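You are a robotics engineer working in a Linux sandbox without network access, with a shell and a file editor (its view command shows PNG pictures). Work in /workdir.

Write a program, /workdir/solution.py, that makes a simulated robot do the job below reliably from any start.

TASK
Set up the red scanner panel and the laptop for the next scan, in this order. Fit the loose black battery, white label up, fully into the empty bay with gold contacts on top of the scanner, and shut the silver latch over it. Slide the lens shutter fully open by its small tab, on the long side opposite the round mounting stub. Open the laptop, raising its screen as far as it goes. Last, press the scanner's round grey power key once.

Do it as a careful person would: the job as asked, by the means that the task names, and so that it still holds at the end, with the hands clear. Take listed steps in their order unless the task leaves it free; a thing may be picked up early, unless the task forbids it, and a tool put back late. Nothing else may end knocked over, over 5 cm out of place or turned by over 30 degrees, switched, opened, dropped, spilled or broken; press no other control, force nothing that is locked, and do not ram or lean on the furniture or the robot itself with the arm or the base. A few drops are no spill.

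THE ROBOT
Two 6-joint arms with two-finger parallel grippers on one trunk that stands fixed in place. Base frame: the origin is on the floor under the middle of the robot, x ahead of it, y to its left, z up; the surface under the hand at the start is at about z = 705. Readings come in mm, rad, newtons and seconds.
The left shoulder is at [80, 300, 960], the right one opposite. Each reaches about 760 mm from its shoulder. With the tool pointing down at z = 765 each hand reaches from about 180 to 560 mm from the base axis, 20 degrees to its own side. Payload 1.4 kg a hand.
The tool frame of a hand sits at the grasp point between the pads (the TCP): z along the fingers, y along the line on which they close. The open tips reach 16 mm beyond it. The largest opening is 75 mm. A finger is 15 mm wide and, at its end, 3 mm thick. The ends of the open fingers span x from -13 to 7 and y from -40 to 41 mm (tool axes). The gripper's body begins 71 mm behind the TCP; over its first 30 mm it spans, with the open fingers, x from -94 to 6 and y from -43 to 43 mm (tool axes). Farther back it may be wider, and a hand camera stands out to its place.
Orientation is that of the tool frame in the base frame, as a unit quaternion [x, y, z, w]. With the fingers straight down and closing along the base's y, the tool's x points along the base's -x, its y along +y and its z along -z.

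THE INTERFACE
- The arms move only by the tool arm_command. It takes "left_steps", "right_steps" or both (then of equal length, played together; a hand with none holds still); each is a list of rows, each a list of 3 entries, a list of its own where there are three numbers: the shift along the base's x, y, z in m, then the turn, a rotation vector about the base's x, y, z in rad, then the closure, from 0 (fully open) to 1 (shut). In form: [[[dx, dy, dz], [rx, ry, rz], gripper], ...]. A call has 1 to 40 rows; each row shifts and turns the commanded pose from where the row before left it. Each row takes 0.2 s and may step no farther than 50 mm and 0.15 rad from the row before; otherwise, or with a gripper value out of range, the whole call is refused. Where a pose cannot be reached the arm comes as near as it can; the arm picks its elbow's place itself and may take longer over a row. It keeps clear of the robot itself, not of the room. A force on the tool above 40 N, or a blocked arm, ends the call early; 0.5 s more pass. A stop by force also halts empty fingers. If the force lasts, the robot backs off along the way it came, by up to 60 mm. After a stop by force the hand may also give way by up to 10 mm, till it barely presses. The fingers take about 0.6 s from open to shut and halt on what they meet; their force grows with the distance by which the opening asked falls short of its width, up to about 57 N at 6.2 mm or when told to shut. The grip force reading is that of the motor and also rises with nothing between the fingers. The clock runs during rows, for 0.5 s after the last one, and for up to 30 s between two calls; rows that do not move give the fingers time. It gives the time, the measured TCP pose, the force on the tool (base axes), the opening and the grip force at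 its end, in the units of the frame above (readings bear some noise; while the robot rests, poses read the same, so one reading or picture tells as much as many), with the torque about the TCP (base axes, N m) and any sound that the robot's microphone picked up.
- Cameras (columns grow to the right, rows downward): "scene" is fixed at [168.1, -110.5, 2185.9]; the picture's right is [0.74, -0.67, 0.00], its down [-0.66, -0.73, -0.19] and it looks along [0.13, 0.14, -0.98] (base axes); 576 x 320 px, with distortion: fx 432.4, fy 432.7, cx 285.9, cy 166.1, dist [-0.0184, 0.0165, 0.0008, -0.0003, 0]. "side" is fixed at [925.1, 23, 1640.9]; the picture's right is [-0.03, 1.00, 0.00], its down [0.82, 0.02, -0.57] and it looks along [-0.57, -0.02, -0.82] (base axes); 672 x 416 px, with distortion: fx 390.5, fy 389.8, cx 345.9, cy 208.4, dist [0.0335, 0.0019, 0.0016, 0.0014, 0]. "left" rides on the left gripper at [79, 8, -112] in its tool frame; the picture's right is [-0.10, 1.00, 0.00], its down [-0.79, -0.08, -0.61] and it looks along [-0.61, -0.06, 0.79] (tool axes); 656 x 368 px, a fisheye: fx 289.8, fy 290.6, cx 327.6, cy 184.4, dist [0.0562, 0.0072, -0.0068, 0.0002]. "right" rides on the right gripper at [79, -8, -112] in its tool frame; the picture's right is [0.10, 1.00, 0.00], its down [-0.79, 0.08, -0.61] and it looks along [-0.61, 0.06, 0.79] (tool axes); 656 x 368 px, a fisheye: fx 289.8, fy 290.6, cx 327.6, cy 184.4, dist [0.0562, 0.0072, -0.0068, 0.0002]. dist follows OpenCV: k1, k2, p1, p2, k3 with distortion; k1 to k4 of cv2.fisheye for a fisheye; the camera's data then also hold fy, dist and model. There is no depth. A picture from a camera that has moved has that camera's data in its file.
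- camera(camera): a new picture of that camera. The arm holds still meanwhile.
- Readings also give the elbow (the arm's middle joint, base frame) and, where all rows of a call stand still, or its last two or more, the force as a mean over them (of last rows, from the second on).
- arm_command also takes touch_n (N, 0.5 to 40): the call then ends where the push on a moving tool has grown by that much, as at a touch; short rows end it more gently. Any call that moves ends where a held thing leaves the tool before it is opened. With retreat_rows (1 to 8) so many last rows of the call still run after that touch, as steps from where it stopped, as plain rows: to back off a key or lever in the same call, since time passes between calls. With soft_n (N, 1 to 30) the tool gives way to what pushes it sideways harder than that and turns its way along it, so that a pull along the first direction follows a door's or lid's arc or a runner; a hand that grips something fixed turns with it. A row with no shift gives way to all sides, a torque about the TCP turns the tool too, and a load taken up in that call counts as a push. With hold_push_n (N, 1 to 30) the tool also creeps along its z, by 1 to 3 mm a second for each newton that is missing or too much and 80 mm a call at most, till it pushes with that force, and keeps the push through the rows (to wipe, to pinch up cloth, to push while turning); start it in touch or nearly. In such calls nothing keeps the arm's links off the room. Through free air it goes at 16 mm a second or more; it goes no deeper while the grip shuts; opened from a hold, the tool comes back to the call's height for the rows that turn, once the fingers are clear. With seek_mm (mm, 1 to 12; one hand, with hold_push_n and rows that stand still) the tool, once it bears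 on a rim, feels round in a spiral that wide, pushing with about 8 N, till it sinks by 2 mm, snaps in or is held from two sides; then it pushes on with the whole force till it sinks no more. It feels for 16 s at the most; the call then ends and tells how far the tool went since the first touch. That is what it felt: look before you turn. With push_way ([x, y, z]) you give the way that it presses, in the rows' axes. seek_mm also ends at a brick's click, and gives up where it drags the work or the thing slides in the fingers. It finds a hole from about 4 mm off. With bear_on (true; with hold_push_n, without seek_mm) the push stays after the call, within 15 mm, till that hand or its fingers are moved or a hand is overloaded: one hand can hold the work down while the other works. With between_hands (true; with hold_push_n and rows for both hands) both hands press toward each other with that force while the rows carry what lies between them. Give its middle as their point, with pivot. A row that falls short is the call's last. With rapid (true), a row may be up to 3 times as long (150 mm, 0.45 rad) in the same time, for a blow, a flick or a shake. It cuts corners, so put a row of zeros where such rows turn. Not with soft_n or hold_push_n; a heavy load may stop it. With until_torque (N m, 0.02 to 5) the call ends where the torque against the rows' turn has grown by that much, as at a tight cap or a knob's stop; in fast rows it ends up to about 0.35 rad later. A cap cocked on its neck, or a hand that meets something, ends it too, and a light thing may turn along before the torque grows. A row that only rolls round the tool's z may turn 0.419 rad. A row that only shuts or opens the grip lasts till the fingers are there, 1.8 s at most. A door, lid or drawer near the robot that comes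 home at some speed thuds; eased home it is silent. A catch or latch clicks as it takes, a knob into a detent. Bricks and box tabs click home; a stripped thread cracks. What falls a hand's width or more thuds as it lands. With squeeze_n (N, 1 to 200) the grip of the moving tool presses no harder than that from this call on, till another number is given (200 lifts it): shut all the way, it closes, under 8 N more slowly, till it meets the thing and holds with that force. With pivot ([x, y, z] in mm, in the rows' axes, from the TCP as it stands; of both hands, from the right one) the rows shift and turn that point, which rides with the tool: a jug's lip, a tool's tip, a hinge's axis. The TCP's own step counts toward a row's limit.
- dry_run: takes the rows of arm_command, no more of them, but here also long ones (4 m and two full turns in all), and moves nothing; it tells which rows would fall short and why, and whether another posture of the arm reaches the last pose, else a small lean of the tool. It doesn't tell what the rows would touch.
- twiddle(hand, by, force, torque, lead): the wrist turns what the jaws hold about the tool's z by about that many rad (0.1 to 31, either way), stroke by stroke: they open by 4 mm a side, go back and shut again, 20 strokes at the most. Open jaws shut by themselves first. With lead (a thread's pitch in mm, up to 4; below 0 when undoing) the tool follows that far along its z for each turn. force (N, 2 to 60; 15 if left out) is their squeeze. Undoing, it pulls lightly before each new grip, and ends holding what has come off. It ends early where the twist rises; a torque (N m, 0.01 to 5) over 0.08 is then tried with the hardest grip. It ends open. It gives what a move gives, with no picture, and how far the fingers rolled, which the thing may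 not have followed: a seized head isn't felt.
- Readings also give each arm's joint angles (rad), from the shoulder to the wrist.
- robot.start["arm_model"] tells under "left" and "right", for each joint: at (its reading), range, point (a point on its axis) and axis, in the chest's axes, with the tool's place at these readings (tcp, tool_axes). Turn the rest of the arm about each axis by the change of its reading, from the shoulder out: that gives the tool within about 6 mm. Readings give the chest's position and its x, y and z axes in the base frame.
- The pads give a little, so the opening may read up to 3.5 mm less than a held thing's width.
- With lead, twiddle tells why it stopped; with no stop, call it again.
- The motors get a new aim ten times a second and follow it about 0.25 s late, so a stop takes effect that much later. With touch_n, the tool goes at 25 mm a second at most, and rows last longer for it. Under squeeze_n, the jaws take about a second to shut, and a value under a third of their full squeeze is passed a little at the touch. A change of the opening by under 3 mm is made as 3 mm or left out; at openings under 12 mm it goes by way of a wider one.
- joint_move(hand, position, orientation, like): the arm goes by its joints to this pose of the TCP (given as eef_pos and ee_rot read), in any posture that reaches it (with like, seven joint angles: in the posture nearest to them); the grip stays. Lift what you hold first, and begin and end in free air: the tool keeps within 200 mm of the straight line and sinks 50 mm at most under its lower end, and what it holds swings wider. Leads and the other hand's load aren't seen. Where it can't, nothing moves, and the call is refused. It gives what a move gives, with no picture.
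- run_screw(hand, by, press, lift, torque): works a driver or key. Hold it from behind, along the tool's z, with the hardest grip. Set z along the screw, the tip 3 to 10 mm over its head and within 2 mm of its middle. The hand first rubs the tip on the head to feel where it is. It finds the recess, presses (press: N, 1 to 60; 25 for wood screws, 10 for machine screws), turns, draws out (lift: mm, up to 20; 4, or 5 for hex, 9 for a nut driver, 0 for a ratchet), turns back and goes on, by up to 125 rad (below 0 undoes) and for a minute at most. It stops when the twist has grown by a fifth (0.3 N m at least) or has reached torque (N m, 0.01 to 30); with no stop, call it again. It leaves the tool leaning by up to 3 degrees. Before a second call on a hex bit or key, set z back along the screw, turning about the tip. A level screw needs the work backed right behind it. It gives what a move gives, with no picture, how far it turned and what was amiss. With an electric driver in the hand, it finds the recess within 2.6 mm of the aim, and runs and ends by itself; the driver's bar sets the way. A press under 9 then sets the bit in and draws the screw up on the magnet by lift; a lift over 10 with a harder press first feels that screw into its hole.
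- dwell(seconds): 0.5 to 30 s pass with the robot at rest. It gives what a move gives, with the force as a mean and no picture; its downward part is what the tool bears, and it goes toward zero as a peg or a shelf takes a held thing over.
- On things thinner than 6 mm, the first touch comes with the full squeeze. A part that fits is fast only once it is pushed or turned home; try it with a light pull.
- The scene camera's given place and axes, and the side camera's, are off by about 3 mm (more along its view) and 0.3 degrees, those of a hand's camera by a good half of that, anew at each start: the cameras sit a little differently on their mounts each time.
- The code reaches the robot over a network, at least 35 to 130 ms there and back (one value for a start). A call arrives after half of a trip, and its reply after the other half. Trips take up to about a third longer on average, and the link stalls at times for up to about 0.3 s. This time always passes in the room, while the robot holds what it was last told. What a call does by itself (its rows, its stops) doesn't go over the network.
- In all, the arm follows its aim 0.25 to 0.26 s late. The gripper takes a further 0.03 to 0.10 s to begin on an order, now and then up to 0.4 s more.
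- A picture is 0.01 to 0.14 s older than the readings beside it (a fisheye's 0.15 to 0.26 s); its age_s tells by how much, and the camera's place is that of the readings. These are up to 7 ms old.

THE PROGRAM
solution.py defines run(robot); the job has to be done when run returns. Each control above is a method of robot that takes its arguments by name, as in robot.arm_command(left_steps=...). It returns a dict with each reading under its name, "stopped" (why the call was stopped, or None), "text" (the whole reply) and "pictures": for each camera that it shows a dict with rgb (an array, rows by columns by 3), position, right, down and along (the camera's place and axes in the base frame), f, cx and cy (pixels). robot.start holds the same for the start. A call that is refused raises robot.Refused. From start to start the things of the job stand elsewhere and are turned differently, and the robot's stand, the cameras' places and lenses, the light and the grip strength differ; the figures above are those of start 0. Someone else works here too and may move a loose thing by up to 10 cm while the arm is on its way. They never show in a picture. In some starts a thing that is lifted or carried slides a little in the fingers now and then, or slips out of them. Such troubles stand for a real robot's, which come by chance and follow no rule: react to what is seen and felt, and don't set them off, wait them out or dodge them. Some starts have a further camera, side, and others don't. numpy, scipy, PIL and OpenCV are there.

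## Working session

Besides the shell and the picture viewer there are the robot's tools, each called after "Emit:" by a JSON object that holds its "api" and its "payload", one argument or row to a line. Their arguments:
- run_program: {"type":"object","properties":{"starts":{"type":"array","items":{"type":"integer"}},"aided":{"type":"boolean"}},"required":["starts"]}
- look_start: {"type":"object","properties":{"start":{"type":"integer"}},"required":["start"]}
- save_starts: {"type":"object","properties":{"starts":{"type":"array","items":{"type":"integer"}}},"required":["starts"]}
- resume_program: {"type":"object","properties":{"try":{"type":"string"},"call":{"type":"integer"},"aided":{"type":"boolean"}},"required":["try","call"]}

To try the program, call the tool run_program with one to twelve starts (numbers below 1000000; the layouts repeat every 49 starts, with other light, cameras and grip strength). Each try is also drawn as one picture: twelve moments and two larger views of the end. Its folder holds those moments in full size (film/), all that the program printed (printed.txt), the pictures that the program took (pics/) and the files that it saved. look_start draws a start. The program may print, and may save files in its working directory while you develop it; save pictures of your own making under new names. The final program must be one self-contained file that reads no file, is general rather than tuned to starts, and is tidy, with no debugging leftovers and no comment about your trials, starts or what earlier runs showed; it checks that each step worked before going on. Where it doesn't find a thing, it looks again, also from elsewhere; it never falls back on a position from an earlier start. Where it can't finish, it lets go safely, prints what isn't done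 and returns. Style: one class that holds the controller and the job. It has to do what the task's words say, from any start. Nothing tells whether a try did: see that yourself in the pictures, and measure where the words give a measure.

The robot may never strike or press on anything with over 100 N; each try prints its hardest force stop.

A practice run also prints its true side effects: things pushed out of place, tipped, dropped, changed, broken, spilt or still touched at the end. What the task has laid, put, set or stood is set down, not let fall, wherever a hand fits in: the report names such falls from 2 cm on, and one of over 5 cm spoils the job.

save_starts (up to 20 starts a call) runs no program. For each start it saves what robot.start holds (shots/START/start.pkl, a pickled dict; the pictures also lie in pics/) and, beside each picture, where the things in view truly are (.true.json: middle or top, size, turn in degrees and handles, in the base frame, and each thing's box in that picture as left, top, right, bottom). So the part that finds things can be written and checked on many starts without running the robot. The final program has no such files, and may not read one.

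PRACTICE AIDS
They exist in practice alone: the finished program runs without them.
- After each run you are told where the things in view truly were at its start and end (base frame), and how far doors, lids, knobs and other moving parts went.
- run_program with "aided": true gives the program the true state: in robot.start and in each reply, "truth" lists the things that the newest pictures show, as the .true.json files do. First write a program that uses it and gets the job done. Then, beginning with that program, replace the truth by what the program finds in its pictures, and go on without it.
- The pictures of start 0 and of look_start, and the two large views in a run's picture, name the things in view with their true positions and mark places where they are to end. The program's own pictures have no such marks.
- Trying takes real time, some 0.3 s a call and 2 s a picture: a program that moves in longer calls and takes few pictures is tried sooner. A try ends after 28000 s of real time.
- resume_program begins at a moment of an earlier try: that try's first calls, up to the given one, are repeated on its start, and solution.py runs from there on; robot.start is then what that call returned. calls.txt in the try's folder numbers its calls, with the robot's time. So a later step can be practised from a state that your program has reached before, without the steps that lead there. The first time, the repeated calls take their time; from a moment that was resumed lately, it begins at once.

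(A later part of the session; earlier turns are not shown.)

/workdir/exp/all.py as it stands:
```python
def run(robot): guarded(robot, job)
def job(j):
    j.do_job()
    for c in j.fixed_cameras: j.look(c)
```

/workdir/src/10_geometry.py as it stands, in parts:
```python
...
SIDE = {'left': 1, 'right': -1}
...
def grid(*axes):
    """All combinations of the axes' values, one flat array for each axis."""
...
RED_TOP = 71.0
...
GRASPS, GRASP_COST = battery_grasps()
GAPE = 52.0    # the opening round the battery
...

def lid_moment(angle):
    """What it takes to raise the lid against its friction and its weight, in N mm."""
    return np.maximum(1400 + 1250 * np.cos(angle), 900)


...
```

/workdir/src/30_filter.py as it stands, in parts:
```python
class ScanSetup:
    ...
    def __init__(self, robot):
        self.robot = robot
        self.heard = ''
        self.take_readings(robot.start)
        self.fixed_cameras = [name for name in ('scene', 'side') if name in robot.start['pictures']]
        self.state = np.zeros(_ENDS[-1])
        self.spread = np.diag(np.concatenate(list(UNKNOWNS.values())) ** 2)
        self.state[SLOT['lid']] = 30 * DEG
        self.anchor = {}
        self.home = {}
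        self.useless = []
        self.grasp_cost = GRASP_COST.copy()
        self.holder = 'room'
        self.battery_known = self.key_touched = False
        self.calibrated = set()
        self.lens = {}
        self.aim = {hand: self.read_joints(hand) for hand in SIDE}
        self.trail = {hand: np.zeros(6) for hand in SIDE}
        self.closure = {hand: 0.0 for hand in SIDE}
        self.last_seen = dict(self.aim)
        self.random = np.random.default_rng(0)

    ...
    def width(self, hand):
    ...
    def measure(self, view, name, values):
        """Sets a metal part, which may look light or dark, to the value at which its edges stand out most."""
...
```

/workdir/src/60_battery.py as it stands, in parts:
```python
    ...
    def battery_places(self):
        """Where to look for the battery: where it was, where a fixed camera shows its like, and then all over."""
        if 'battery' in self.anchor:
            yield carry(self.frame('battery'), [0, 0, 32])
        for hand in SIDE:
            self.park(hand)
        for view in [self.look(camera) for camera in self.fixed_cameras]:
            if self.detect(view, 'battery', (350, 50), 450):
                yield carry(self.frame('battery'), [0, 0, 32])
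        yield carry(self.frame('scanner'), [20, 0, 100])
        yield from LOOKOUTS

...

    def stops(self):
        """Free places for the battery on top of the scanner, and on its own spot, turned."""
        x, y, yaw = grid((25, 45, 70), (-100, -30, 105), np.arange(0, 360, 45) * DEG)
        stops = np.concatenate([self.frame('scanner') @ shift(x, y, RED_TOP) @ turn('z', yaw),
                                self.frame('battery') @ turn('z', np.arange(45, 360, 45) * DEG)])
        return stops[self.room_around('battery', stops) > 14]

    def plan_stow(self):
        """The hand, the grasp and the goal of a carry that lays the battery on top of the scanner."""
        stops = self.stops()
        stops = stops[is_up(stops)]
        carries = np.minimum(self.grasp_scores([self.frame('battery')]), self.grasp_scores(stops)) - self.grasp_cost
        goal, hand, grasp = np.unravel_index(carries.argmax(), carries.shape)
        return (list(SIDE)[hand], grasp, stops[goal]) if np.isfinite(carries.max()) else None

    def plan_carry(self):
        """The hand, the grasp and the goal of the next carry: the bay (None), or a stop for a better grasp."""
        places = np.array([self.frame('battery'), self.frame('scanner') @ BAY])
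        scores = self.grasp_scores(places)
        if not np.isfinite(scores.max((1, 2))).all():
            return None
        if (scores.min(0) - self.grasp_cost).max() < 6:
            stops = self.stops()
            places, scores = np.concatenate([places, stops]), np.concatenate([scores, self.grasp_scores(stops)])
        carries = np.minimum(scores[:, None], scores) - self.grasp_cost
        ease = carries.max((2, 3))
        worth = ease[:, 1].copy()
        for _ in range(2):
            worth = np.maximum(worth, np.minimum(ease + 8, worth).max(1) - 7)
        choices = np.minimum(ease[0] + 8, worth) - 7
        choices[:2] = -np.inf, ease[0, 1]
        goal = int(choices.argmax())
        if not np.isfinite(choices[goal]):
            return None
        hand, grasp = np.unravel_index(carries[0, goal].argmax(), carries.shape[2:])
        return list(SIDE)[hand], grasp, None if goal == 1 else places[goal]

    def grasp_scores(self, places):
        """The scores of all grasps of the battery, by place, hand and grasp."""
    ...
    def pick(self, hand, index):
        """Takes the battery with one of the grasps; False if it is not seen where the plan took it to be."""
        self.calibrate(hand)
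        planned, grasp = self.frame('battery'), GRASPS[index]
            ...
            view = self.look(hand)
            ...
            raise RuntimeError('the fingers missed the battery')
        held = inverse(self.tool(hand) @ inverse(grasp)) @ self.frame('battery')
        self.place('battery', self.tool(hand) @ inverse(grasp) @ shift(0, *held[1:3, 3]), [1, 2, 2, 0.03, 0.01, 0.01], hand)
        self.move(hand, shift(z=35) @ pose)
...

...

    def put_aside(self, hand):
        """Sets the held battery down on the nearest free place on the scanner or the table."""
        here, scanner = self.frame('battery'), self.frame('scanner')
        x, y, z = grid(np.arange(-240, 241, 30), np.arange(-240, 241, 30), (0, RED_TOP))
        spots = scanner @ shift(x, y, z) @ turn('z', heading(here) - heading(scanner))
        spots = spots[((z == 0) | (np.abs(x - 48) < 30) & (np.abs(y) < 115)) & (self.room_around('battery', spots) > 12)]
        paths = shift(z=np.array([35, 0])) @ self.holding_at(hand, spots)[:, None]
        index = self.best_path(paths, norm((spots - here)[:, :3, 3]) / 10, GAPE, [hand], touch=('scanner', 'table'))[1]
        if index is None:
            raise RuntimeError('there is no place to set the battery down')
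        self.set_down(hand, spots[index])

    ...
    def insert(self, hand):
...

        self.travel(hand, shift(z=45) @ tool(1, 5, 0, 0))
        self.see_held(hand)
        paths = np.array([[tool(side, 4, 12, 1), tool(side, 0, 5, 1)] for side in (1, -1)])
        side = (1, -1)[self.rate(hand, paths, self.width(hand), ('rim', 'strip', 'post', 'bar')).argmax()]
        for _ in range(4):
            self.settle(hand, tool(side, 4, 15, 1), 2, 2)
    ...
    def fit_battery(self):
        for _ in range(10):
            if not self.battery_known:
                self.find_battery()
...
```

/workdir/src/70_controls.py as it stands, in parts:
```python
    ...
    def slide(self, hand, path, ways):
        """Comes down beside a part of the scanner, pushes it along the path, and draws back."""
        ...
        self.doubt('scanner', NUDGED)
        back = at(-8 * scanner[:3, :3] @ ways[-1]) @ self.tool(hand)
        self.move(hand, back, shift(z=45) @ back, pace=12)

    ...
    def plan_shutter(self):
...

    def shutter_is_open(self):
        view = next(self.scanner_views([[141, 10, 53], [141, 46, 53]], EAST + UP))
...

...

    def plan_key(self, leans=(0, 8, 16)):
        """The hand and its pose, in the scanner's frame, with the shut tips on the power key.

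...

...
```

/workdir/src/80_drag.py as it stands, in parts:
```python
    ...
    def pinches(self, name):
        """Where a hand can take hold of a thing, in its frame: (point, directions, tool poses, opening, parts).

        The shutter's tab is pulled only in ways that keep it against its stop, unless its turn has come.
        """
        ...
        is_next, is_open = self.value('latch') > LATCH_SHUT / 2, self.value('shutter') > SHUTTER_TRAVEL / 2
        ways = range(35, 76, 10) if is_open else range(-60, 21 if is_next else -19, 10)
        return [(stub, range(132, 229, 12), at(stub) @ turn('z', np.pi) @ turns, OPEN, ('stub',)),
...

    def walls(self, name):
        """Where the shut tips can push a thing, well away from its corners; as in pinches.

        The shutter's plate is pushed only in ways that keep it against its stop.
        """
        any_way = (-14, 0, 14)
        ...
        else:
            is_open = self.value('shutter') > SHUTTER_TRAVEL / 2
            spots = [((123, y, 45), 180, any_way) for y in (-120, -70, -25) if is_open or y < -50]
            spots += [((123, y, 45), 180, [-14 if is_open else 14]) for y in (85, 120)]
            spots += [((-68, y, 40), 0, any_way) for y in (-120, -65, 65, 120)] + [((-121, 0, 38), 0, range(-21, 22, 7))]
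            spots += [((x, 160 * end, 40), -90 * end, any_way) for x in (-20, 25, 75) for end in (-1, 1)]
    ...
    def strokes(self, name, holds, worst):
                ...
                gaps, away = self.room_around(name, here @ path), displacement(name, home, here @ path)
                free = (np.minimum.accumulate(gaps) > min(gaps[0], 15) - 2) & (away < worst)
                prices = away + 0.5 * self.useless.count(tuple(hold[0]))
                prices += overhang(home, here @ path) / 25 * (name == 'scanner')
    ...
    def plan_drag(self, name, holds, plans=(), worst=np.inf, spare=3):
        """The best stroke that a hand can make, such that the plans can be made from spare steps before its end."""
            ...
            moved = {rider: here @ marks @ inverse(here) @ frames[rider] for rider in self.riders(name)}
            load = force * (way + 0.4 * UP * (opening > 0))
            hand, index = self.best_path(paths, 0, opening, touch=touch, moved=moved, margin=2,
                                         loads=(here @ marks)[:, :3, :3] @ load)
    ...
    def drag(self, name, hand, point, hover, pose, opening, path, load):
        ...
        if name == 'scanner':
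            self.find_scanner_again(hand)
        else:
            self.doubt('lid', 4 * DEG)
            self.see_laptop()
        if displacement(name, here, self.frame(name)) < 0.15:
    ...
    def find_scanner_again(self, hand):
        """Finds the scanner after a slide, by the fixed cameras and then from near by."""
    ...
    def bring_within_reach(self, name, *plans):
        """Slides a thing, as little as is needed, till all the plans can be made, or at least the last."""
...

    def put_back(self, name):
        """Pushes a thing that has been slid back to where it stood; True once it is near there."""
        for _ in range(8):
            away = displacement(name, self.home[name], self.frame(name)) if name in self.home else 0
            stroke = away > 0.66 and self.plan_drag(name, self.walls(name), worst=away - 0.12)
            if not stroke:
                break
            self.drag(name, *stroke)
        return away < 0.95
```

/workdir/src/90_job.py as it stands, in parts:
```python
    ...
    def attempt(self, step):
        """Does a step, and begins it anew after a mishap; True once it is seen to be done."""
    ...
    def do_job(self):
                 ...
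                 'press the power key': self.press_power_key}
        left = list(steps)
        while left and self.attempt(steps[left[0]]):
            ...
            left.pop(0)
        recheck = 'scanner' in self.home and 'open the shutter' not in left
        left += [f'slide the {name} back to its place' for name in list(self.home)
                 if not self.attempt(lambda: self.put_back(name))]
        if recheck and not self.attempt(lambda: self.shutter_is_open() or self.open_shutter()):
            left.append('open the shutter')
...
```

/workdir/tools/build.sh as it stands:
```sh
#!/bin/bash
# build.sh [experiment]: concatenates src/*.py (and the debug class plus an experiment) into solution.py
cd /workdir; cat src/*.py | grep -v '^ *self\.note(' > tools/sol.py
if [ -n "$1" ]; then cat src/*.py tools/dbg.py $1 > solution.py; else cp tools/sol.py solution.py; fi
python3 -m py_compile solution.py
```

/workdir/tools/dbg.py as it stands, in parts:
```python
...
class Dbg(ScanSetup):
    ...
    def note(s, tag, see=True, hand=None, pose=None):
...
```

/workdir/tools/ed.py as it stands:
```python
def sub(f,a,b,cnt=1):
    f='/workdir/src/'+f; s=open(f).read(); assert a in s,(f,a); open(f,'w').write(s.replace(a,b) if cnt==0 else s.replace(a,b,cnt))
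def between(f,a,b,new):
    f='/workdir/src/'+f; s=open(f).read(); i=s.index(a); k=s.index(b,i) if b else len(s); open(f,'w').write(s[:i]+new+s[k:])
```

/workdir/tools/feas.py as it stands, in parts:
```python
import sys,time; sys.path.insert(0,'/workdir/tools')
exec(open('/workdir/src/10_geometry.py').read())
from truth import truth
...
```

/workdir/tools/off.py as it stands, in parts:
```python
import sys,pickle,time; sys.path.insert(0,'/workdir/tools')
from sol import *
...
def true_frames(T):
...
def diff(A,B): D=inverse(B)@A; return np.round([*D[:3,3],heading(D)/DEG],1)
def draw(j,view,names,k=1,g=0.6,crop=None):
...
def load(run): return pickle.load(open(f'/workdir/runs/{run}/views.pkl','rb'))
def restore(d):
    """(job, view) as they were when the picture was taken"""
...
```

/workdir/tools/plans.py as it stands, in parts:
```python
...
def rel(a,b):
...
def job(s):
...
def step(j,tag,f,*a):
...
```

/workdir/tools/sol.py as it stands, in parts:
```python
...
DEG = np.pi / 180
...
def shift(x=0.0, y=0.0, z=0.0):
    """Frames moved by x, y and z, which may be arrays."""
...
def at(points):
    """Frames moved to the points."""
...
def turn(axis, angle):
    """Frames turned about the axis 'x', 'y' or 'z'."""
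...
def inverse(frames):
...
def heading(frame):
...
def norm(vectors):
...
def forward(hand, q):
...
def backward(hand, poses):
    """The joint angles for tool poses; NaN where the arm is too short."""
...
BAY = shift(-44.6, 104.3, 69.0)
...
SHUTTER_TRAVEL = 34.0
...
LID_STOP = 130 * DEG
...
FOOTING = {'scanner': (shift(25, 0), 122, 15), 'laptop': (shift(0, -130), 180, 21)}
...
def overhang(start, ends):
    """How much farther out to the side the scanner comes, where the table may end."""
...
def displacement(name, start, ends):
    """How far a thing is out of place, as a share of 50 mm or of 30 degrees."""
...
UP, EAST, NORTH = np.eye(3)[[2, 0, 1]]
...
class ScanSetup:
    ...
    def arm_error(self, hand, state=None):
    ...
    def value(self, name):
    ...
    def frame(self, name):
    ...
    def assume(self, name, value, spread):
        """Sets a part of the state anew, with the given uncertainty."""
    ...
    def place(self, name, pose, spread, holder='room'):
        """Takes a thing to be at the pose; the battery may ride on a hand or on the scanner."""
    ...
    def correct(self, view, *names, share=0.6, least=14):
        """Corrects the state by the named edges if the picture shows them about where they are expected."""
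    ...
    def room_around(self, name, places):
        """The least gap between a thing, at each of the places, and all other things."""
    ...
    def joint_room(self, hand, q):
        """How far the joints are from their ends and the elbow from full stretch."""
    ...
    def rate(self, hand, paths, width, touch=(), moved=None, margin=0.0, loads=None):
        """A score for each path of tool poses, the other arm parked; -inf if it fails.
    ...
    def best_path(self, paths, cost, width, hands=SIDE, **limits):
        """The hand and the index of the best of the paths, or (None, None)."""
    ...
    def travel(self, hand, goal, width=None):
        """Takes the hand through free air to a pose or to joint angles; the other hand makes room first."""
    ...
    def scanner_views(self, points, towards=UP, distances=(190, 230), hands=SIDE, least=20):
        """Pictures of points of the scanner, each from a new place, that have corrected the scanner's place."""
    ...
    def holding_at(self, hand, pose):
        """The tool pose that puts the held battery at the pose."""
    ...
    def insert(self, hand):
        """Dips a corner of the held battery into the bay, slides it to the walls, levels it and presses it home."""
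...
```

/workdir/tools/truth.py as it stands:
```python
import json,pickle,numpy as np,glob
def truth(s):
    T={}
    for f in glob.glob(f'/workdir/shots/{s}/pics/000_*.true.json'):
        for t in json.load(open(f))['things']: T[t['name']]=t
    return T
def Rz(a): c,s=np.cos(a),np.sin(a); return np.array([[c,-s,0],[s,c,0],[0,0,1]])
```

```bash
cd /workdir; cat > /tmp/e.py <<'E'
import sys; sys.path.insert(0,'/workdir/tools')
from ed import *
sub('80_drag.py','''        The shutter's tab is pulled only in ways that keep it against its stop, unless its turn has come.''','''        The shutter's tab is moved only in ways that keep it against its stop, unless its turn has come.''')
sub('80_drag.py',"ways = range(35, 76, 10) if is_open else","ways = range(30, 151, 15) if is_open else")
sub('80_drag.py','''        The shutter's plate is pushed only in ways that keep it against its stop.
''','''        The shutter's plate, which would slide, covers all of its side but for one end.
''')
between('80_drag.py',"            is_open = self.value('shutter') > SHUTTER_TRAVEL / 2\n            spots = [((123, y","            spots += [((-68, y, 40)",
"            spots = [((123, -136 if self.value('shutter') > SHUTTER_TRAVEL / 2 else 134, 42), 180, any_way)]\n")
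sub('80_drag.py',"self.plan_drag(name, self.walls(name), worst=away - 0.12)","self.plan_drag(name, self.walls(name) + self.pinches(name), worst=away - 0.12)")
E
python3 /tmp/e.py; tools/allplans 8 17 18 27 29 34 36 47 3 14 19 30 32
```

```text
 3 l20
 8 r0 | tab r[-105 0]@132>[-33 58 -25]=1.5 | back r[-121 0]@-21>[ 26 11 -10]=0.6
14 l-20>stop l20
17 far[0 1 0] r-10>stop | bay l[126 11]@-20>[112 -68 -23]=2.6 r0 | back r[126 45]@120>[85 -3 8]=1.7 l[ 123 -136]@-166>[59 -9 -8]=1.2 r[126 45]@135>[44 8 1]=0.9 l[ 123 -136]@-166>[36 7 -4]=0.7 l[ 123 -136]@-166>[29 6 -8]=0.6
18 far[0 1 0] r40>stop | bay r[126 11]@-20>[ 173 -144 -40]=4.4(6s) r-10>stop r0 | back l[ 123 -136]@180>[136 -84 -77]=3.6 r[ 25 160]@-104>[ -7 -109 -55]=2.1 r[126 45]@90>[ 55 -11 -9]=1.1 l[ 123 -136]@166>[ 30 2 -21]=0.8 r[ 25 160]@-104>[ 16 -21 -17]=0.6
19 l-30>stop l0
27 far[1 0 0] r40>stop | bay r[-105 0]@168>[-200 87 -23]=4.4(10s) r10 | back r[-121 0]@-14>[-6 7 6]=0.2
29 far[0 1 0] r-30>stop | bay l[126 11]@-30>[ 67 -57 -20]=1.7(11s) r10>stop r40 | tab l[126 11]@20>[229 -37 -5]=4.6 | back l[ 123 -136]@-166>[141 -3 -65]=3.3 r[-20 160]@-104>[ 41 -60 -27]=1.4 r[126 45]@120>[20 7 3]=0.4
30 l-20>stop l20
32 l-20>stop l20
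34 far[1 1 0] r-10>stop | bay r[126 11]@-30>[ 90 -90 -30]=2.4(33s) r0 | back l[ 123 -136]@166>[ 63 -54 -48]=1.9 r[-20 160]@-104>[ 29 -77 -35]=1.6 r[126 45]@90>[ 44 -52 -24]=1.3 l[ 123 -136]@166>[ 31 -40 -31]=1.1
36 r-30 | tab r[126 11]@20>[79 35 8]=1.7 | back r[ 75 160]@-104>[74 -4 7]=1.5 l[ 123 -136]@180>[ 30 -0 -17]=0.7 r[-20 160]@-104>[ 21 -19 -10]=0.5
47 far[0 1 0] r40>stop | bay r[126 11]@-20>[118 -74 -24]=2.7(10s) r0>stop r-30 | tab r[126 11]@20>[224 -73 -14]=4.7 | back l[ 123 -136]@-166>[146 -32 -69]=3.4 r[ 25 160]@-104>[ 1 -81 -46]=1.7 l[126 45]@60>[ 38 -68 -36]=1.5 r[126 45]@120>[ 33 -13 -13]=0.7
```

```bash
cd /workdir; cat > tools/backs.py <<'E'
"""offline: put-back of the scanner under noisy strokes, from the places that the pulls leave it at"""
from plans import *
CASES={8:(-33,58,-25),17:(94,-48,-21),18:(173,-144,-40),27:(-197,82,-24),29:(217,-20,-22),34:(90,-90,-30),36:(79,22,5),47:(213,-81,-19)}
for s in map(int,sys.argv[2:]):
  for seed in range(int(sys.argv[1])):
    j=job(s); R=np.random.default_rng(seed); C=FOOTING['scanner'][0]
    j.place('battery',j.frame('scanner')@BAY,[1]*6,'scanner'); j.assume('latch',np.pi/2,0.1); j.assume('shutter',34,0.1); j.assume('lid',LID_STOP,0.1)
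    j.key_touched=True; j.shutter_is_open=lambda:True
    home=j.home['scanner']=j.frame('scanner'); c=np.array(CASES[s])+R.normal(0,1,3)*[8,8,4]*(seed>0)
    j.place('scanner',home@C@shift(*c[:2])@turn('z',c[2]*DEG)@inverse(C),[1]*6); y=[]
    def drag(name,hand,point,hover,pose,opening,path,load):
        D=inverse(C)@path[-1]@C; d=D[:2,3]*R.uniform(0.8,1.0)+R.normal(0,0.08,2)*norm(D[:2,3]); a=heading(D)*R.uniform(0.6,1.2)+R.normal(0,0.03)*norm(d)/50
        j.place(name,j.frame(name)@C@shift(*d)@turn('z',a)@inverse(C),[1]*6); y.append(float(overhang(home,j.frame(name))))
        j.log+=' %s%s@%d>%s'%(hand[0],np.round(point[:2]),round(np.arctan2(load[1],load[0])/DEG),rel(home@C,j.frame(name)@C))
    j.drag=drag
    o=step(j,'back',j.put_back,'scanner')
    print(s,'%.2f'%displacement('scanner',home,j.frame('scanner')),'over %.0f'%max(y+[0]),o,flush=True)
E
cat > tools/allbacks <<'E'
#!/bin/bash
cd /workdir; tools/build.sh; cd tools; export OMP_NUM_THREADS=1 OPENBLAS_NUM_THREADS=1
(timeout 560 python3 backs.py $1 ${2:-8 17 18 34} > /tmp/p0 2>&1 &  timeout 560 python3 backs.py $1 ${3:-27 29 36 47} > /tmp/p1 2>&1; wait); sort -n /tmp/p0 /tmp/p1 | sed 's/\.\([] ]\)/\1/g; s/  */ /g; s/\[ /[/g'
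E
chmod +x tools/allbacks
cat > /tmp/e.py <<'E'
import sys; sys.path.insert(0,'/workdir/tools')
from ed import *
sub('80_drag.py',"& (away < worst)\n","& (away < worst) & (np.abs(heading(path)) < 41 * DEG)\n")
E
python3 /tmp/e.py; tools/allbacks 3; cat > /tmp/a.py <<'E'
from off import *
for s in (8,17,18,27,29,34,36,47):
    F=true_frames(s); print(s,diff(F['scanner'],np.eye(4)),diff(F['laptop'],np.eye(4)),diff(F['battery'],np.eye(4)))
E
tools/py < /tmp/a.py
```

```text
8 0.38 over 0 | back r[-121 0]@-21>[28 24 -7] r[-105 0]@-156>[7 16 -3]
8 0.40 over 0 | back r[-121 0]@-21>[29 15 -14] r[-20 160]@-104>[19 -4 -8]
8 0.61 over 1 | back r[-121 0]@-21>[13 24 -8]
17 0.55 over 0 | back r[126 45]@135>[62 -4 5] r[123 -136]@-166>[39 -10 -5] r[126 45]@135>[28 -1 3]
17 0.59 over 15 | back r[126 45]@135>[67 5 7] l[123 -136]@-166>[57 2 0] r[123 -136]@-166>[50 1 -3] r[126 45]@135>[43 8 1] l[123 -136]@-166>[34 5 -3] l[123 -136]@-166>[28 5 -8]
17 0.66 over 14 | back r[126 45]@135>[76 -8 -3] r[126 45]@135>[65 4 1] r[123 -136]@-166>[58 2 -4] r[126 45]@135>[51 11 0] l[123 -136]@-166>[43 10 -4] r[75 160]@-104>[32 -11 -5]
18 2.22 over 0 | back l[123 -136]@180>[143 -92 -74] r[25 160]@-104>[12 -107 -72] r[-20 160]@-104>[-24 -110 -58]
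18 2.33 over 0 | back l[123 -136]@-166>[150 -112 -68] r[75 160]@-104>[31 -113 -73] r[-20 160]@-104>[-13 -122 -56]
18 2.38 over 0 | back l[123 -136]@-166>[136 -95 -80] r[25 160]@-104>[6 -114 -63]
27 0.17 over 0 | back r[-121 0]@-7>[-37 21 -4] r[-121 0]@-21>[-6 5 -1]
27 0.34 over 0 | back r[-121 0]@-7>[-0 7 -10]
27 0.48 over 0 | back r[-121 0]@-14>[15 11 13]
29 0.42 over 10 | back r[126 45]@135>[183 38 6] l[123 -136]@-166>[125 42 -21] r[75 160]@-104>[61 -49 -29] r[126 45]@120>[47 8 -5] r[75 160]@-104>[35 -17 -7] r[126 45]@120>[18 9 10]
29 0.51 over 0 | back r[75 160]@-104>[143 -101 -23] r[126 45]@120>[96 -27 -7] l[123 -136]@166>[56 -8 -31] r[-20 160]@-104>[40 -33 -24] r[126 45]@120>[33 1 -5] l[123 -136]@-166>[23 -1 -11]
29 0.65 over 13 | back r[126 45]@135>[161 56 24] l[123 -136]@-166>[107 38 -13] r[75 160]@-104>[64 -32 -16] r[126 45]@120>[40 14 6] r[123 -136]@-166>[31 10 2]
34 1.00 over 23 | back l[123 -136]@166>[78 -64 -44] r[-20 160]@-104>[56 -79 -37] r[126 45]@105>[61 -65 -29] l[123 -136]@166>[47 -48 -37] r[-20 160]@-104>[32 -59 -32] r[126 45]@90>[38 -44 -24] l[75 -160]@104>[43 -15 -22]
34 1.37 over 0 | back l[123 -136]@166>[68 -59 -47] r[-20 160]@-104>[38 -76 -43] r[126 45]@105>[44 -54 -30]
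34 1.38 over 0 | back l[123 -136]@166>[69 -49 -48] r[-20 160]@-104>[34 -75 -35] r[126 45]@90>[46 -54 -29]
36 0.33 over 5 | back r[123 -136]@-166>[55 18 -12] r[75 160]@-104>[34 -15 -14] r[126 45]@150>[16 -0 -4]
36 0.63 over 7 | back r[123 -136]@-166>[47 19 -16] r[25 160]@-104>[24 -19 -15]
36 0.65 over 0 | back r[75 160]@-104>[79 -9 5] l[123 -136]@180>[36 -3 -19] r[-20 160]@-104>[26 -19 -15]
47 0.64 over 9 | back l[123 -136]@180>[163 -29 -60] r[25 160]@-104>[55 -86 -44] r[126 45]@120>[54 -14 -24] r[-20 160]@-104>[41 -33 -17] r[126 45]@105>[32 -8 -6]
47 1.89 over 0 | back l[123 -136]@180>[164 -40 -55] r[75 160]@-104>[11 -76 -71] r[-20 160]@-104>[-37 -82 -52]
47 2.03 over 0 | back l[123 -136]@180>[181 -43 -48] r[75 160]@-104>[55 -90 -53] r[-20 160]@-104>[32 -103 -44]
8 [ 630. -183.  705.   77.] [405.1 403.  705.    3. ] [ 350. -150.  705.    0.]
17 [ 613. -125.  705.  178.] [405.1 403.  705.    3. ] [ 350. -150.  705.    0.]
18 [ 711. -145.  705. -162.] [505.1 403.  705.    3. ] [ 450. -150.  705.    0.]
27 [ 668. -145.  705.   12.] [505.1 403.  705.    3. ] [ 450. -150.  705.    0.]
29 [ 701. -149.  705.  164.] [505.1 403.  705.    3. ] [ 450. -150.  705.    0.]
34 [ 608. -133.  705. -135.] [405.1 403.  705.    3. ] [ 350. -150.  705.    0.]
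36 [ 603. -156.  705.  162.] [405.1 403.  705.    3. ] [ 350. -150.  705.    0.]
47 [ 727. -144.  705. -179.] [505.1 403.  705.    3. ] [ 450. -150.  705.    0.]
```

```bash
cd /workdir; cat > /tmp/e.py <<'E'
import sys; sys.path.insert(0,'/workdir/tools')
from ed import *
sub('80_drag.py',"            load = force * (way + 0.4 * UP * (opening > 0))\n","            load = force * (way + 0.4 * UP * (opening > 0 and here[0, :3] @ way < 0))\n")
E
python3 /tmp/e.py; tools/allbacks 3 "17 18 34" "29 36 47"
```

```text
17 0.41 over 0 | back r[126 45]@150>[42 -7 7] l[123 -136]@-166>[16 -14 -5]
17 0.46 over 3 | back r[126 45]@150>[56 -8 -0] r[123 -136]@-166>[42 -8 -7] r[126 45]@150>[23 4 3]
17 0.55 over 7 | back r[126 45]@150>[47 2 9] l[123 -136]@-166>[27 -4 -4]
18 0.14 over 0 | back r[126 45]@150>[112 -68 2] l[123 -136]@166>[42 -39 -24] r[126 45]@150>[2 -7 -2]
18 0.48 over 0 | back r[126 45]@150>[135 -78 -11] r[126 45]@150>[40 -34 16] l[123 -136]@166>[-4 -26 -10]
18 0.65 over 0 | back r[126 45]@150>[110 -54 8] l[123 -136]@166>[43 -24 -26] r[126 45]@150>[18 7 -18]
29 0.22 over 9 | back r[126 45]@150>[131 45 26] l[123 -136]@-166>[78 26 -12] r[75 160]@-104>[46 -30 -14] r[126 45]@150>[10 -4 2]
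29 0.31 over 9 | back l[126 45]@150>[160 31 7] l[123 -136]@-166>[102 33 -20] r[75 160]@-104>[50 -44 -27] l[126 45]@150>[13 -1 -8]
29 0.40 over 0 | back r[126 45]@150>[135 34 20] l[123 -136]@-166>[75 14 -8] r[75 160]@-104>[54 -25 -11] r[126 45]@150>[20 -3 0]
34 0.35 over 0 | back l[123 -136]@166>[68 -59 -47] r[-20 160]@-104>[38 -76 -43] r[126 45]@150>[-16 -9 -6]
34 0.47 over 5 | back l[123 -136]@166>[69 -49 -48] r[-20 160]@-104>[34 -75 -35] r[126 45]@135>[0 -1 -14]
34 0.86 over 39 | back l[123 -136]@166>[78 -64 -44] r[126 45]@150>[23 25 -17]
36 0.26 over 3 | back r[126 45]@150>[53 40 19] r[75 160]@-104>[56 13 17] r[123 -136]@-166>[13 2 -2]
36 0.50 over 0 | back r[126 45]@150>[52 34 15] r[75 160]@-104>[50 11 14] r[123 -136]@-166>[18 0 -13]
36 0.64 over 4 | back r[126 45]@150>[48 33 19] l[123 -136]@-166>[38 27 14] r[123 -136]@-166>[31 23 9] r[75 160]@-104>[31 7 8]
47 0.43 over 8 | back r[126 45]@150>[124 -21 29] l[123 -136]@166>[42 -12 -10] r[126 45]@150>[21 4 -4]
47 0.44 over 4 | back r[126 45]@150>[153 -34 10] r[126 45]@150>[65 -23 32] l[123 -136]@166>[-4 -24 -8]
47 0.49 over 0 | back r[126 45]@150>[129 -32 23] l[123 -136]@166>[43 -26 -6] r[126 45]@150>[18 -14 6]
```

```bash
cd /workdir; cat > /tmp/a.py <<'E'
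from off import *
V=load('039_start155'); j,v=restore(V[11]); hand='right'
j.correct(v,'battery'); j.correct(v,'scanner')
def tool(side, inward, height, tilted):
    corner = np.array([19 * side, -31, 0])
    tilt = turn('x', 4 * DEG * tilted) @ turn('y', 7 * DEG * side * tilted)
    pose = at(corner + [-side * inward, inward, height]) @ tilt @ at(-corner)
    return j.holding_at(hand, j.frame('scanner') @ BAY @ pose)
print(j.arm_error(hand)/DEG)
for a in ((1,0,0,0),(1,5,45,0),(1,4,15,1),(-1,4,15,1),(1,0,5,1),(-1,0,5,1)):
    q=backward(hand,tool(*a)); print(a,(q/DEG).round(1),j.joint_room(hand,q))
print(inverse(j.frame('battery'))@j.tool(hand))
E
tools/py < /tmp/a.py;  tools/pr 039_start176 200 | head -24 | cut -c1-150
```

```text
[ 0.33962945 -0.19253328 -0.03961036 -0.08274926  1.17477849  2.41780898]
(1, 0, 0, 0) [ 9.5 70.5 34.9 76.9 89.1 22.4] 0.1020862151195375
(1, 5, 45, 0) [ 9.2 67.2 31.2 83.9 89.1 22.1] 0.063627415572719
(1, 4, 15, 1) [11.   nan  nan  nan 93.8 24.2] -1.0
(-1, 4, 15, 1) [ 7.1 73.4 26.  84.3 81.2 19.8] 0.008536429253246646
(1, 0, 5, 1) [11.3  nan  nan  nan 93.7 24.4] -1.0
(-1, 0, 5, 1) [ 6.5 75.3 24.3 84.1 81.3 19.3] -0.008616815249929221
[[-1.16130974e-03  9.99999259e-01 -3.64690043e-04  2.98424121e-01]
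 [ 9.99064642e-01  1.17598834e-03  4.32256751e-02 -1.65826867e+00]
 [ 4.32260720e-02 -3.14150529e-04 -9.99065267e-01  2.91429173e+01]
 [ 0.00000000e+00  0.00000000e+00  0.00000000e+00  1.00000000e+00]]
/workdir/runs/039_start176
  detect scene scanner True
  detect scene laptop True
DONE find the scanner and the laptop t8
  see 6 right ('scanner',) 0.94 50 True
pick right pitch -30 [ 0.  0. 28.] battery at [ 4.484e+02 -1.525e+02  7.050e+02  0.000e+00  0.000e+00 -3.000e-01]
  see 7 right ('scanner',) 0.92 109 True
  see 8 right ('scanner',) 0.88 66 True
  see 8 right ('battery',) 1.00 36 True
  see 9 right ('scanner',) 0.00 0 False
  see 9 right ('battery',) 1.00 36 True
Mishap: the right hand has met something
  see 11 scene ('scanner',) 0.79 123 True
  see 11 side ('scanner',) 0.95 134 True
  see 13 scene ('laptop',) 0.91 43 True
  see 13 side ('laptop',) 1.00 39 True
pick right pitch -30 [ 0.  0. 28.] battery at [ 4.496e+02 -1.514e+02  7.052e+02 -0.000e+00  0.000e+00 -3.000e-01]
  see 14 right ('scanner',) 0.92 58 True
  see 14 right ('battery',) 1.00 36 True
  see 15 right ('scanner',) 0.00 0 False
  see 15 right ('battery',) 1.00 36 True
  see 16 right ('battery',) 1.00 30 True
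  see 16 right ('scanner',) 0.00 0 False
set down at [  70.   106.    71.3    0.    -0.  -180. ]
```

```bash
cd /workdir; cat > /tmp/a.py <<'E'
from off import *
V=load('039_start176'); T=pickle.load(open('/workdir/runs/039_start176/calls.pkl','rb'))
j,v=restore(V[9]); t0=j.readings['t']; j.correct(v,'battery'); B=j.frame('battery'); e=j.arm_error('right'); print(t0,(e/DEG).round(1))
for h,t,aim,read,F,M,w in T:
    if t0-4<t<t0+8:
        P=inverse(B)@forward(h,read+e); A=inverse(B)@forward(h,aim+e)
        print(t,P[:3,3].round(1),A[:3,3].round(1),((aim-read)/DEG).round(1),(read/DEG).round(0),F,w)
ims=[]
for k in (8,9,14,15):
    j,v=restore(V[k]); j.correct(v,'battery'); ims.append(draw(j,v,['battery']))
cv2.imwrite('/workdir/v/a.png',np.vstack([np.hstack(ims[:2]),np.hstack(ims[2:])]))
E
tools/py < /tmp/a.py
```

```text
28.2 [-0.   0.4 -0.8  1.8  0.7  0.6]
24.6 [ -1.7   0.5 101.8] [-2.9 -0.5 97.5] [-0.2  0.9 -0.2  0.2 -0.3 -0.2] [  4.  39. 104.  32.  59.  95.] [-1.4, 0.3, 1.6] 52.2
26.2 [-3.6 -0.8 50.8] [-0.9 -0.4 48.1] [-0.1  1.  -0.9 -0.1 -0.4 -0.4] [  4.  47. 105.  25.  59.  94.] [-3.5, 0.6, 1.9] 52.2
27.2 [ 0.8  2.  51.9] [ 1.3  3.6 48.8] [ 0.2  0.8 -0.7  0.  -0.2 -0.2] [  5.  47. 104.  24.  59.  95.] [-1.5, 0.1, 0.8] 52.2
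28.2 [-2.2 -0.2 49.9] [-3.5 -2.2 47.8] [-0.1  0.3 -0.3  0.7  0.4 -0.5] [  4.  47. 105.  24.  59.  95.] [1.9, 0.6, -0.1] 52.2
29.4 [-2.4 -0.8 50.4] [ 3.2 -1.7 53.8] [-0.1  0.  -1.4  1.1  0.4 -0.3] [  4.  47. 105.  24.  59.  94.] [-1.4, 0.6, -1.9] 52.2
30.4 [ 1.5 -0.  53.3] [ 5.8  0.6 57.1] [ 0.1 -0.1 -1.1  0.9  0.1 -0.1] [  4.  47. 104.  25.  59.  95.] [-0.2, -0.6, -1.3] 52.2
31.8 [ 7.2  3.6 46.5] [ 2.6  0.5 25.8] [ 0.2  2.7 -0.6 -0.7  2.1 -0.6] [  4.  49. 103.  22.  57.  95.] [-4.1, -1.6, 7.5] 52.2
32.8 [ 7.3  3.8 47.8] [ 7.2  3.6 46.5] [ 0.1  0.1 -0.2  0.2  0.5 -0.1] [  4.  49. 103.  22.  57.  95.] [0.3, 0.1, -0.5] 52.2
```

View /workdir/v/a.png

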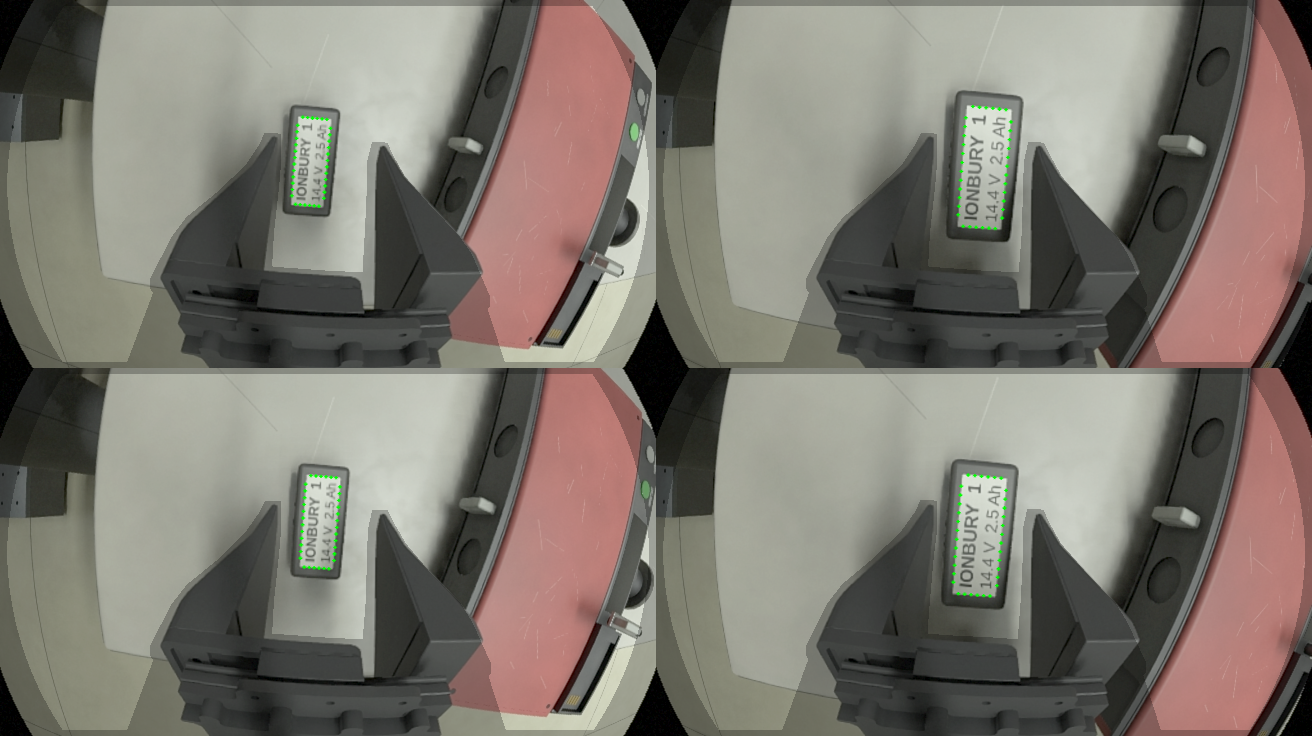

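```bash
cd /workdir; cat > /tmp/e.py <<'E'
import sys; sys.path.insert(0,'/workdir/tools')
from ed import *
# battery: tilt reach, safe spots
sub('10_geometry.py','''def lid_moment(angle):''','''def dipped(side, inward, height, tilted):
    """The battery's pose over the bay, by the lower corner on one side that goes in first."""
    corner = np.array([19 * side, -31, 0])
    tilt = turn('x', 4 * DEG * tilted) @ turn('y', 7 * DEG * side * tilted)
    return BAY @ at(corner + [-side * inward, inward, height]) @ tilt @ at(-corner)


def lid_moment(angle):''')
between('60_battery.py',"        def tool(side, inward, height, tilted):","        self.travel(hand, shift(z=45) @ tool(1, 5, 0, 0))",
'''        def tool(*dip):
            return self.holding_at(hand, self.frame('scanner') @ dipped(*dip))

''')
sub('60_battery.py','''        side = (1, -1)[self.rate(hand, paths, self.width(hand), ('rim', 'strip', 'post', 'bar')).argmax()]
''','''        scores = np.maximum(self.rate(hand, paths, self.width(hand), ('rim', 'strip', 'post', 'bar')),
                            self.joint_room(hand, backward(hand, paths)).min(1) - 9)
        side = (1, -1)[scores.argmax()]
''')
sub('60_battery.py','''        scores = self.grasp_scores(places)
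        if not np''','''        scores = self.grasp_scores(places)
        dips = self.frame('scanner') @ np.array([[dipped(side, 0, 5, 1)] for side in (1, -1)]) @ GRASPS
        scores[1][np.array([self.joint_room(hand, backward(hand, dips)).max(0) < 0.04 for hand in SIDE])] = -np.inf
        if not np''')
between('60_battery.py',"    def stops(self):","    def plan_stow",'''    def stops(self, spot):
        """Free places for the battery on top of the scanner, and on a spot where it has lain."""
        x, y, yaw = grid((25, 45, 70), (-100, -30, 105), np.arange(0, 360, 45) * DEG)
        stops = np.concatenate([self.frame('scanner') @ shift(x, y, RED_TOP) @ turn('z', yaw),
                                spot @ turn('z', np.arange(0, 360, 45) * DEG)])
        return stops[self.room_around('battery', stops) > 10]

''')
sub('60_battery.py',"        stops = self.stops()\n        stops = stops[is_up","        stops = self.stops(self.frame('battery'))\n        stops = stops[is_up")
sub('60_battery.py',"            stops = self.stops()\n","            stops = self.stops(places[0])\n")
between('60_battery.py',"    def put_aside(self, hand):","        if index is None:\n            raise RuntimeError('there is no place",'''    def put_aside(self, hand):
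        """Sets the held battery down on the scanner or where it was taken from, whichever is handier."""
        spots = self.stops(self.taken_from)
        paths = shift(z=np.array([35, 0])) @ self.holding_at(hand, spots)[:, None]
        way = norm((spots - self.frame('battery'))[:, :3, 3])
        index = self.best_path(paths, way / 30, GAPE, [hand], touch=('scanner', 'table'))[1]
''')
sub('60_battery.py',"        held = inverse(self.tool(hand) @ inverse(grasp)) @ self.frame('battery')\n",
"        self.taken_from = self.frame('battery')\n        held = inverse(self.tool(hand) @ inverse(grasp)) @ self.taken_from\n")
sub('30_filter.py',"        self.holder = 'room'\n","        self.holder, self.taken_from = 'room', None\n")
sub('60_battery.py','''        for _ in range(10):
            if not self.battery_known:''','''        if self.holder in SIDE:
            self.put_aside(self.holder)
        for _ in range(10):
            if not self.battery_known:''')
# shutter
sub('70_controls.py',"        back = at(-8 * scanner[:3, :3] @ ways[-1]) @ self.tool(hand)\n","        back = at(scanner[:3, :3] @ [8, 0, 4]) @ self.tool(hand)\n")
between('70_controls.py',"    def shutter_is_open(self):","    def plan_key(",'''    def see_shutter(self):
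        view = next(self.scanner_views([[141, 10, 53], [141, 46, 53]], EAST + UP))
        self.measure(view, 'shutter', np.arange(0, 37, 0.5))
        self.note('shutter %.1f' % self.value('shutter'), None)

    def shutter_is_open(self):
        return self.value('shutter') > SHUTTER_TRAVEL - 1.2

    def open_shutter(self):
        """Pushes the tab against its stop and sees that it is there."""
        for _ in range(4):
            self.bring_within_reach('scanner', *[self.plan_key] * (not self.key_touched), self.plan_shutter)
            self.slide(*self.plan_shutter())
            self.assume('shutter', SHUTTER_TRAVEL, 2)
            self.see_shutter()
            if self.shutter_is_open():
                return True
        return False

''')
sub('80_drag.py',"            self.find_scanner_again(hand)\n        else:","            self.find_scanner_again(hand)\n            if point[0] > 100:\n                self.see_shutter()\n        else:")
between('90_job.py',"        recheck = 'scanner'","        for hand in SIDE:\n            self.attempt(lambda: self.park",'''        left += [f'slide the {name} back to its place' for name in list(self.home)
                 if not self.attempt(lambda: self.put_back(name))]
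''')
between('80_drag.py',"    def put_back(self, name):",None,'''    def put_back(self, name):
        """Slides a thing that has been moved back to where it stood; True once it is near there."""
        was_open = self.shutter_is_open()
        for _ in range(8):
            away = displacement(name, self.home[name], self.frame(name)) if name in self.home else 0
            stroke = away > 0.66 and self.plan_drag(name, self.walls(name) + self.pinches(name), worst=away - 0.12)
            if not stroke:
                break
            self.drag(name, *stroke)
            if was_open and not self.shutter_is_open():
                self.open_shutter()
        return away < 0.95
''')
E
python3 /tmp/e.py; tools/allplans
```

```text
 0 l0 | lid l[-180 -219]@-90>[ 6 -45 14]=1.1 | back l[-172 -284]@90>[-0 2 0]=0.0
 1 l-10>stop r0 | lid l[-180 -219]@-90>[ 6 -45 14]=1.1 | back l[-172 -284]@90>[-0 2 0]=0.0
 2 l-10>stop r0 | lid l[-180 -219]@-75>[ 18 -42 16]=1.1 | back l[-120 -284]@104>[-1 1 3]=0.1
 3 l20
 4 l-10>stop r-10 | lid l[-180 -219]@-60>[ 12 -19 8]=0.5
 5 l-20>stop r-10 | lid l[-180 -219]@-60>[ 12 -19 8]=0.5
 6 r0 | lid l[-180 -219]@-90>[ 6 -45 14]=1.1 | back l[-172 -284]@90>[-0 2 0]=0.0
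 7 l-10>stop r0 | lid l[-180 -219]@-60>[ 12 -19 8]=0.5
 8 r0 | tab r[-105 0]@132>[-33 58 -25]=1.5 | back r[-121 0]@-21>[ 26 11 -10]=0.6
 9 l0>stop r-10 | lid l[-180 -219]@-90>[ 6 -45 14]=1.1 | back l[-172 -284]@90>[-0 2 0]=0.0
10 r-10>stop l10 | lid l[-180 -219]@-90>[ 4 -40 13]=0.9 | back l[-172 -284]@62>[17 0 7]=0.4
11 l-20 | lid l[-180 -219]@-60>[ 12 -19 8]=0.5
12 l0>stop l0 | lid l[-180 -219]@-75>[ 18 -42 16]=1.1 | back l[-120 -284]@104>[-1 1 3]=0.1
13 r-10>stop r0 | lid l[-180 -219]@-90>[ 6 -45 14]=1.1 | back l[-172 -284]@90>[-0 2 0]=0.0
14 l-20>stop l20
15 l-20 | lid l[-180 -219]@-90>[ 6 -45 14]=1.1 | back l[-172 -284]@90>[-0 2 0]=0.0
16 l0 | lid l[-180 -219]@-90>[ 6 -45 14]=1.1 | back l[-172 -284]@90>[-0 2 0]=0.0
17 far[0 1 0] r-10>stop | bay l[126 11]@-20>[112 -68 -23]=2.6 r0 | back r[126 45]@150>[ 28 -10 13]=0.7 l[ 123 -136]@166>[-5 -5 -1]=0.1
18 far[0 1 0] r40>stop | bay r[126 11]@-20>[ 173 -144 -40]=4.4(7s) r-10>stop r0 | back r[126 45]@150>[ 98 -57 1]=2.3 l[ 123 -136]@166>[ 39 -26 -27]=1.1 r[126 45]@150>[ 9 8 -12]=0.4
19 l-30>stop l0
20 r-10>stop r-10 | lid l[-180 -219]@-90>[ 6 -45 14]=1.1 | back l[-172 -284]@90>[-0 2 0]=0.0
21 r-10>stop r0 | lid l[-180 -219]@-90>[ 6 -45 14]=1.1 | back l[-172 -284]@90>[-0 2 0]=0.0
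22 l-10 | lid l[-180 -219]@-75>[ 20 -46 17]=1.2 | back l[-120 -284]@104>[-1 2 3]=0.1
23 l-10 | lid l[-180 -219]@-90>[ 6 -45 14]=1.1 | back l[-172 -284]@90>[-0 2 0]=0.0
24 l-30
25 l10 | lid l[-180 -219]@-90>[ 6 -45 14]=1.1 | back l[-172 -284]@90>[-0 2 0]=0.0
26 l-10>stop r-10 | lid l[-180 -219]@-90>[ 6 -45 14]=1.1 | back l[-172 -284]@90>[-0 2 0]=0.0
27 far[1 0 0] r40>stop | bay r[-105 0]@168>[-200 87 -23]=4.4(12s) r10 | back r[-121 0]@-14>[-6 7 6]=0.2
28 r10 | lid l[-180 -219]@-90>[ 6 -45 14]=1.1 | back l[-172 -284]@90>[-0 2 0]=0.0
29 far[0 1 0] r-30>stop | bay l[126 11]@-30>[ 67 -57 -20]=1.7(12s) r10>stop r40 | tab l[126 11]@20>[229 -37 -5]=4.6 | back l[ 123 -136]@166>[157 22 -45]=3.4 r[ 25 160]@-104>[ 61 -60 -26]=1.6 r[126 45]@105>[49 26 11]=1.1 r[126 45]@150>[36 30 16]=0.9 r[ 123 -136]@-166>[30 26 11]=0.7 r[ 75 160]@-104>[28 6 11]=0.6
30 l-20>stop l20
31 l0>stop r-10 | lid l[-180 -219]@-90>[ 6 -45 14]=1.1 | back l[-172 -284]@90>[-0 2 0]=0.0
32 l-20>stop l20
33 l-30>stop l0
34 far[1 1 0] r-10>stop | bay r[126 11]@-30>[ 90 -90 -30]=2.4(30s) r0 | back l[ 123 -136]@166>[ 63 -54 -48]=1.9 r[-20 160]@-104>[ 29 -77 -35]=1.6 r[126 45]@135>[-6 -5 -3]=0.1
35 l-20 | lid l[-180 -219]@-90>[ 6 -45 14]=1.1 | back l[-172 -284]@90>[-0 2 0]=0.0
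36 r-30 | tab r[126 11]@20>[79 35 8]=1.7 | back r[ 75 160]@-104>[74 -4 7]=1.5 l[ 123 -136]@180>[ 30 -0 -17]=0.7 r[-20 160]@-104>[ 21 -19 -10]=0.5
37 l0>stop r0 | lid l[-180 -219]@-75>[ 18 -42 16]=1.1 | back l[-120 -284]@104>[-1 1 3]=0.1
38 l-30 | lid l[-180 -219]@-90>[ 4 -40 13]=0.9 | back l[-172 -284]@90>[-0 2 0]=0.0
39 l-30
40 r-10>stop r-10 | lid l[-180 -219]@-90>[ 6 -45 14]=1.1 | back l[-172 -284]@90>[-0 2 0]=0.0
41 l-20>stop l0 | lid l[-180 -219]@-60>[ 12 -19 8]=0.5
42 r10 | lid l[-180 -219]@-90>[ 6 -45 14]=1.1 | back l[-172 -284]@90>[-0 2 0]=0.0
43 l-20 | lid l[-180 -219]@-60>[ 12 -19 8]=0.5
44 l-10 | lid l[-180 -219]@-90>[ 6 -45 14]=1.1 | back l[-172 -284]@90>[-0 2 0]=0.0
45 l0 | lid l[-180 -219]@-75>[ 20 -46 17]=1.2 | back l[-120 -284]@104>[-1 2 3]=0.1
46 l0>stop r-10 | lid l[-180 -219]@-90>[ 6 -45 14]=1.1 | back l[-172 -284]@90>[-0 2 0]=0.0
47 far[0 1 0] r40>stop | bay r[126 11]@-20>[118 -74 -24]=2.7(11s) r0>stop r-30 | tab r[126 11]@20>[224 -73 -14]=4.7 | back r[126 45]@150>[120 -26 26]=2.6 l[ 123 -136]@166>[ 32 -16 -11]=0.7 r[126 45]@150>[ 6 3 -0]=0.1
48 r-10>stop r0 | lid l[-180 -219]@-90>[ 6 -45 14]=1.1 | back l[-172 -284]@90>[-0 2 0]=0.0
```

```bash
cd /workdir; cat > /tmp/e.py <<'E'
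import sys; sys.path.insert(0,'/workdir/tools')
from ed import *
between('70_controls.py',"    def shutter_is_open(self):","    def plan_key(",'''    def open_shutter(self):
        """Pushes the tab against its stop and sees that it is there."""
        for tolerance in (0.6, 1.1, 2.1):
            self.bring_within_reach('scanner', *[self.plan_key] * (not self.key_touched), self.plan_shutter)
            self.slide(*self.plan_shutter())
            self.assume('shutter', SHUTTER_TRAVEL, 2)
            self.see_shutter()
            if self.value('shutter') > SHUTTER_TRAVEL - tolerance:
                return True
        return False

''')
sub('80_drag.py',"        was_open = self.shutter_is_open()\n","")
sub('80_drag.py',"            if was_open and not self.shutter_is_open():","            if 'open the shutter' in self.done and self.value('shutter') < SHUTTER_TRAVEL - 2.1:")
sub('30_filter.py',"        self.useless = []\n","        self.done, self.useless = [], []\n")
between('90_job.py',"        left = list(steps)","        left += [f'slide",'''        for name, step in steps.items():
            if not self.attempt(step):
                break
            self.done.append(name)
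            self.note('DONE ' + name, None)
        left = list(steps)[len(self.done):]
''')
E
python3 /tmp/e.py; sed -i 's/; j.shutter_is_open=lambda:True//' tools/backs.py; tools/build.sh exp/all.py
```

```text
(no output)
```

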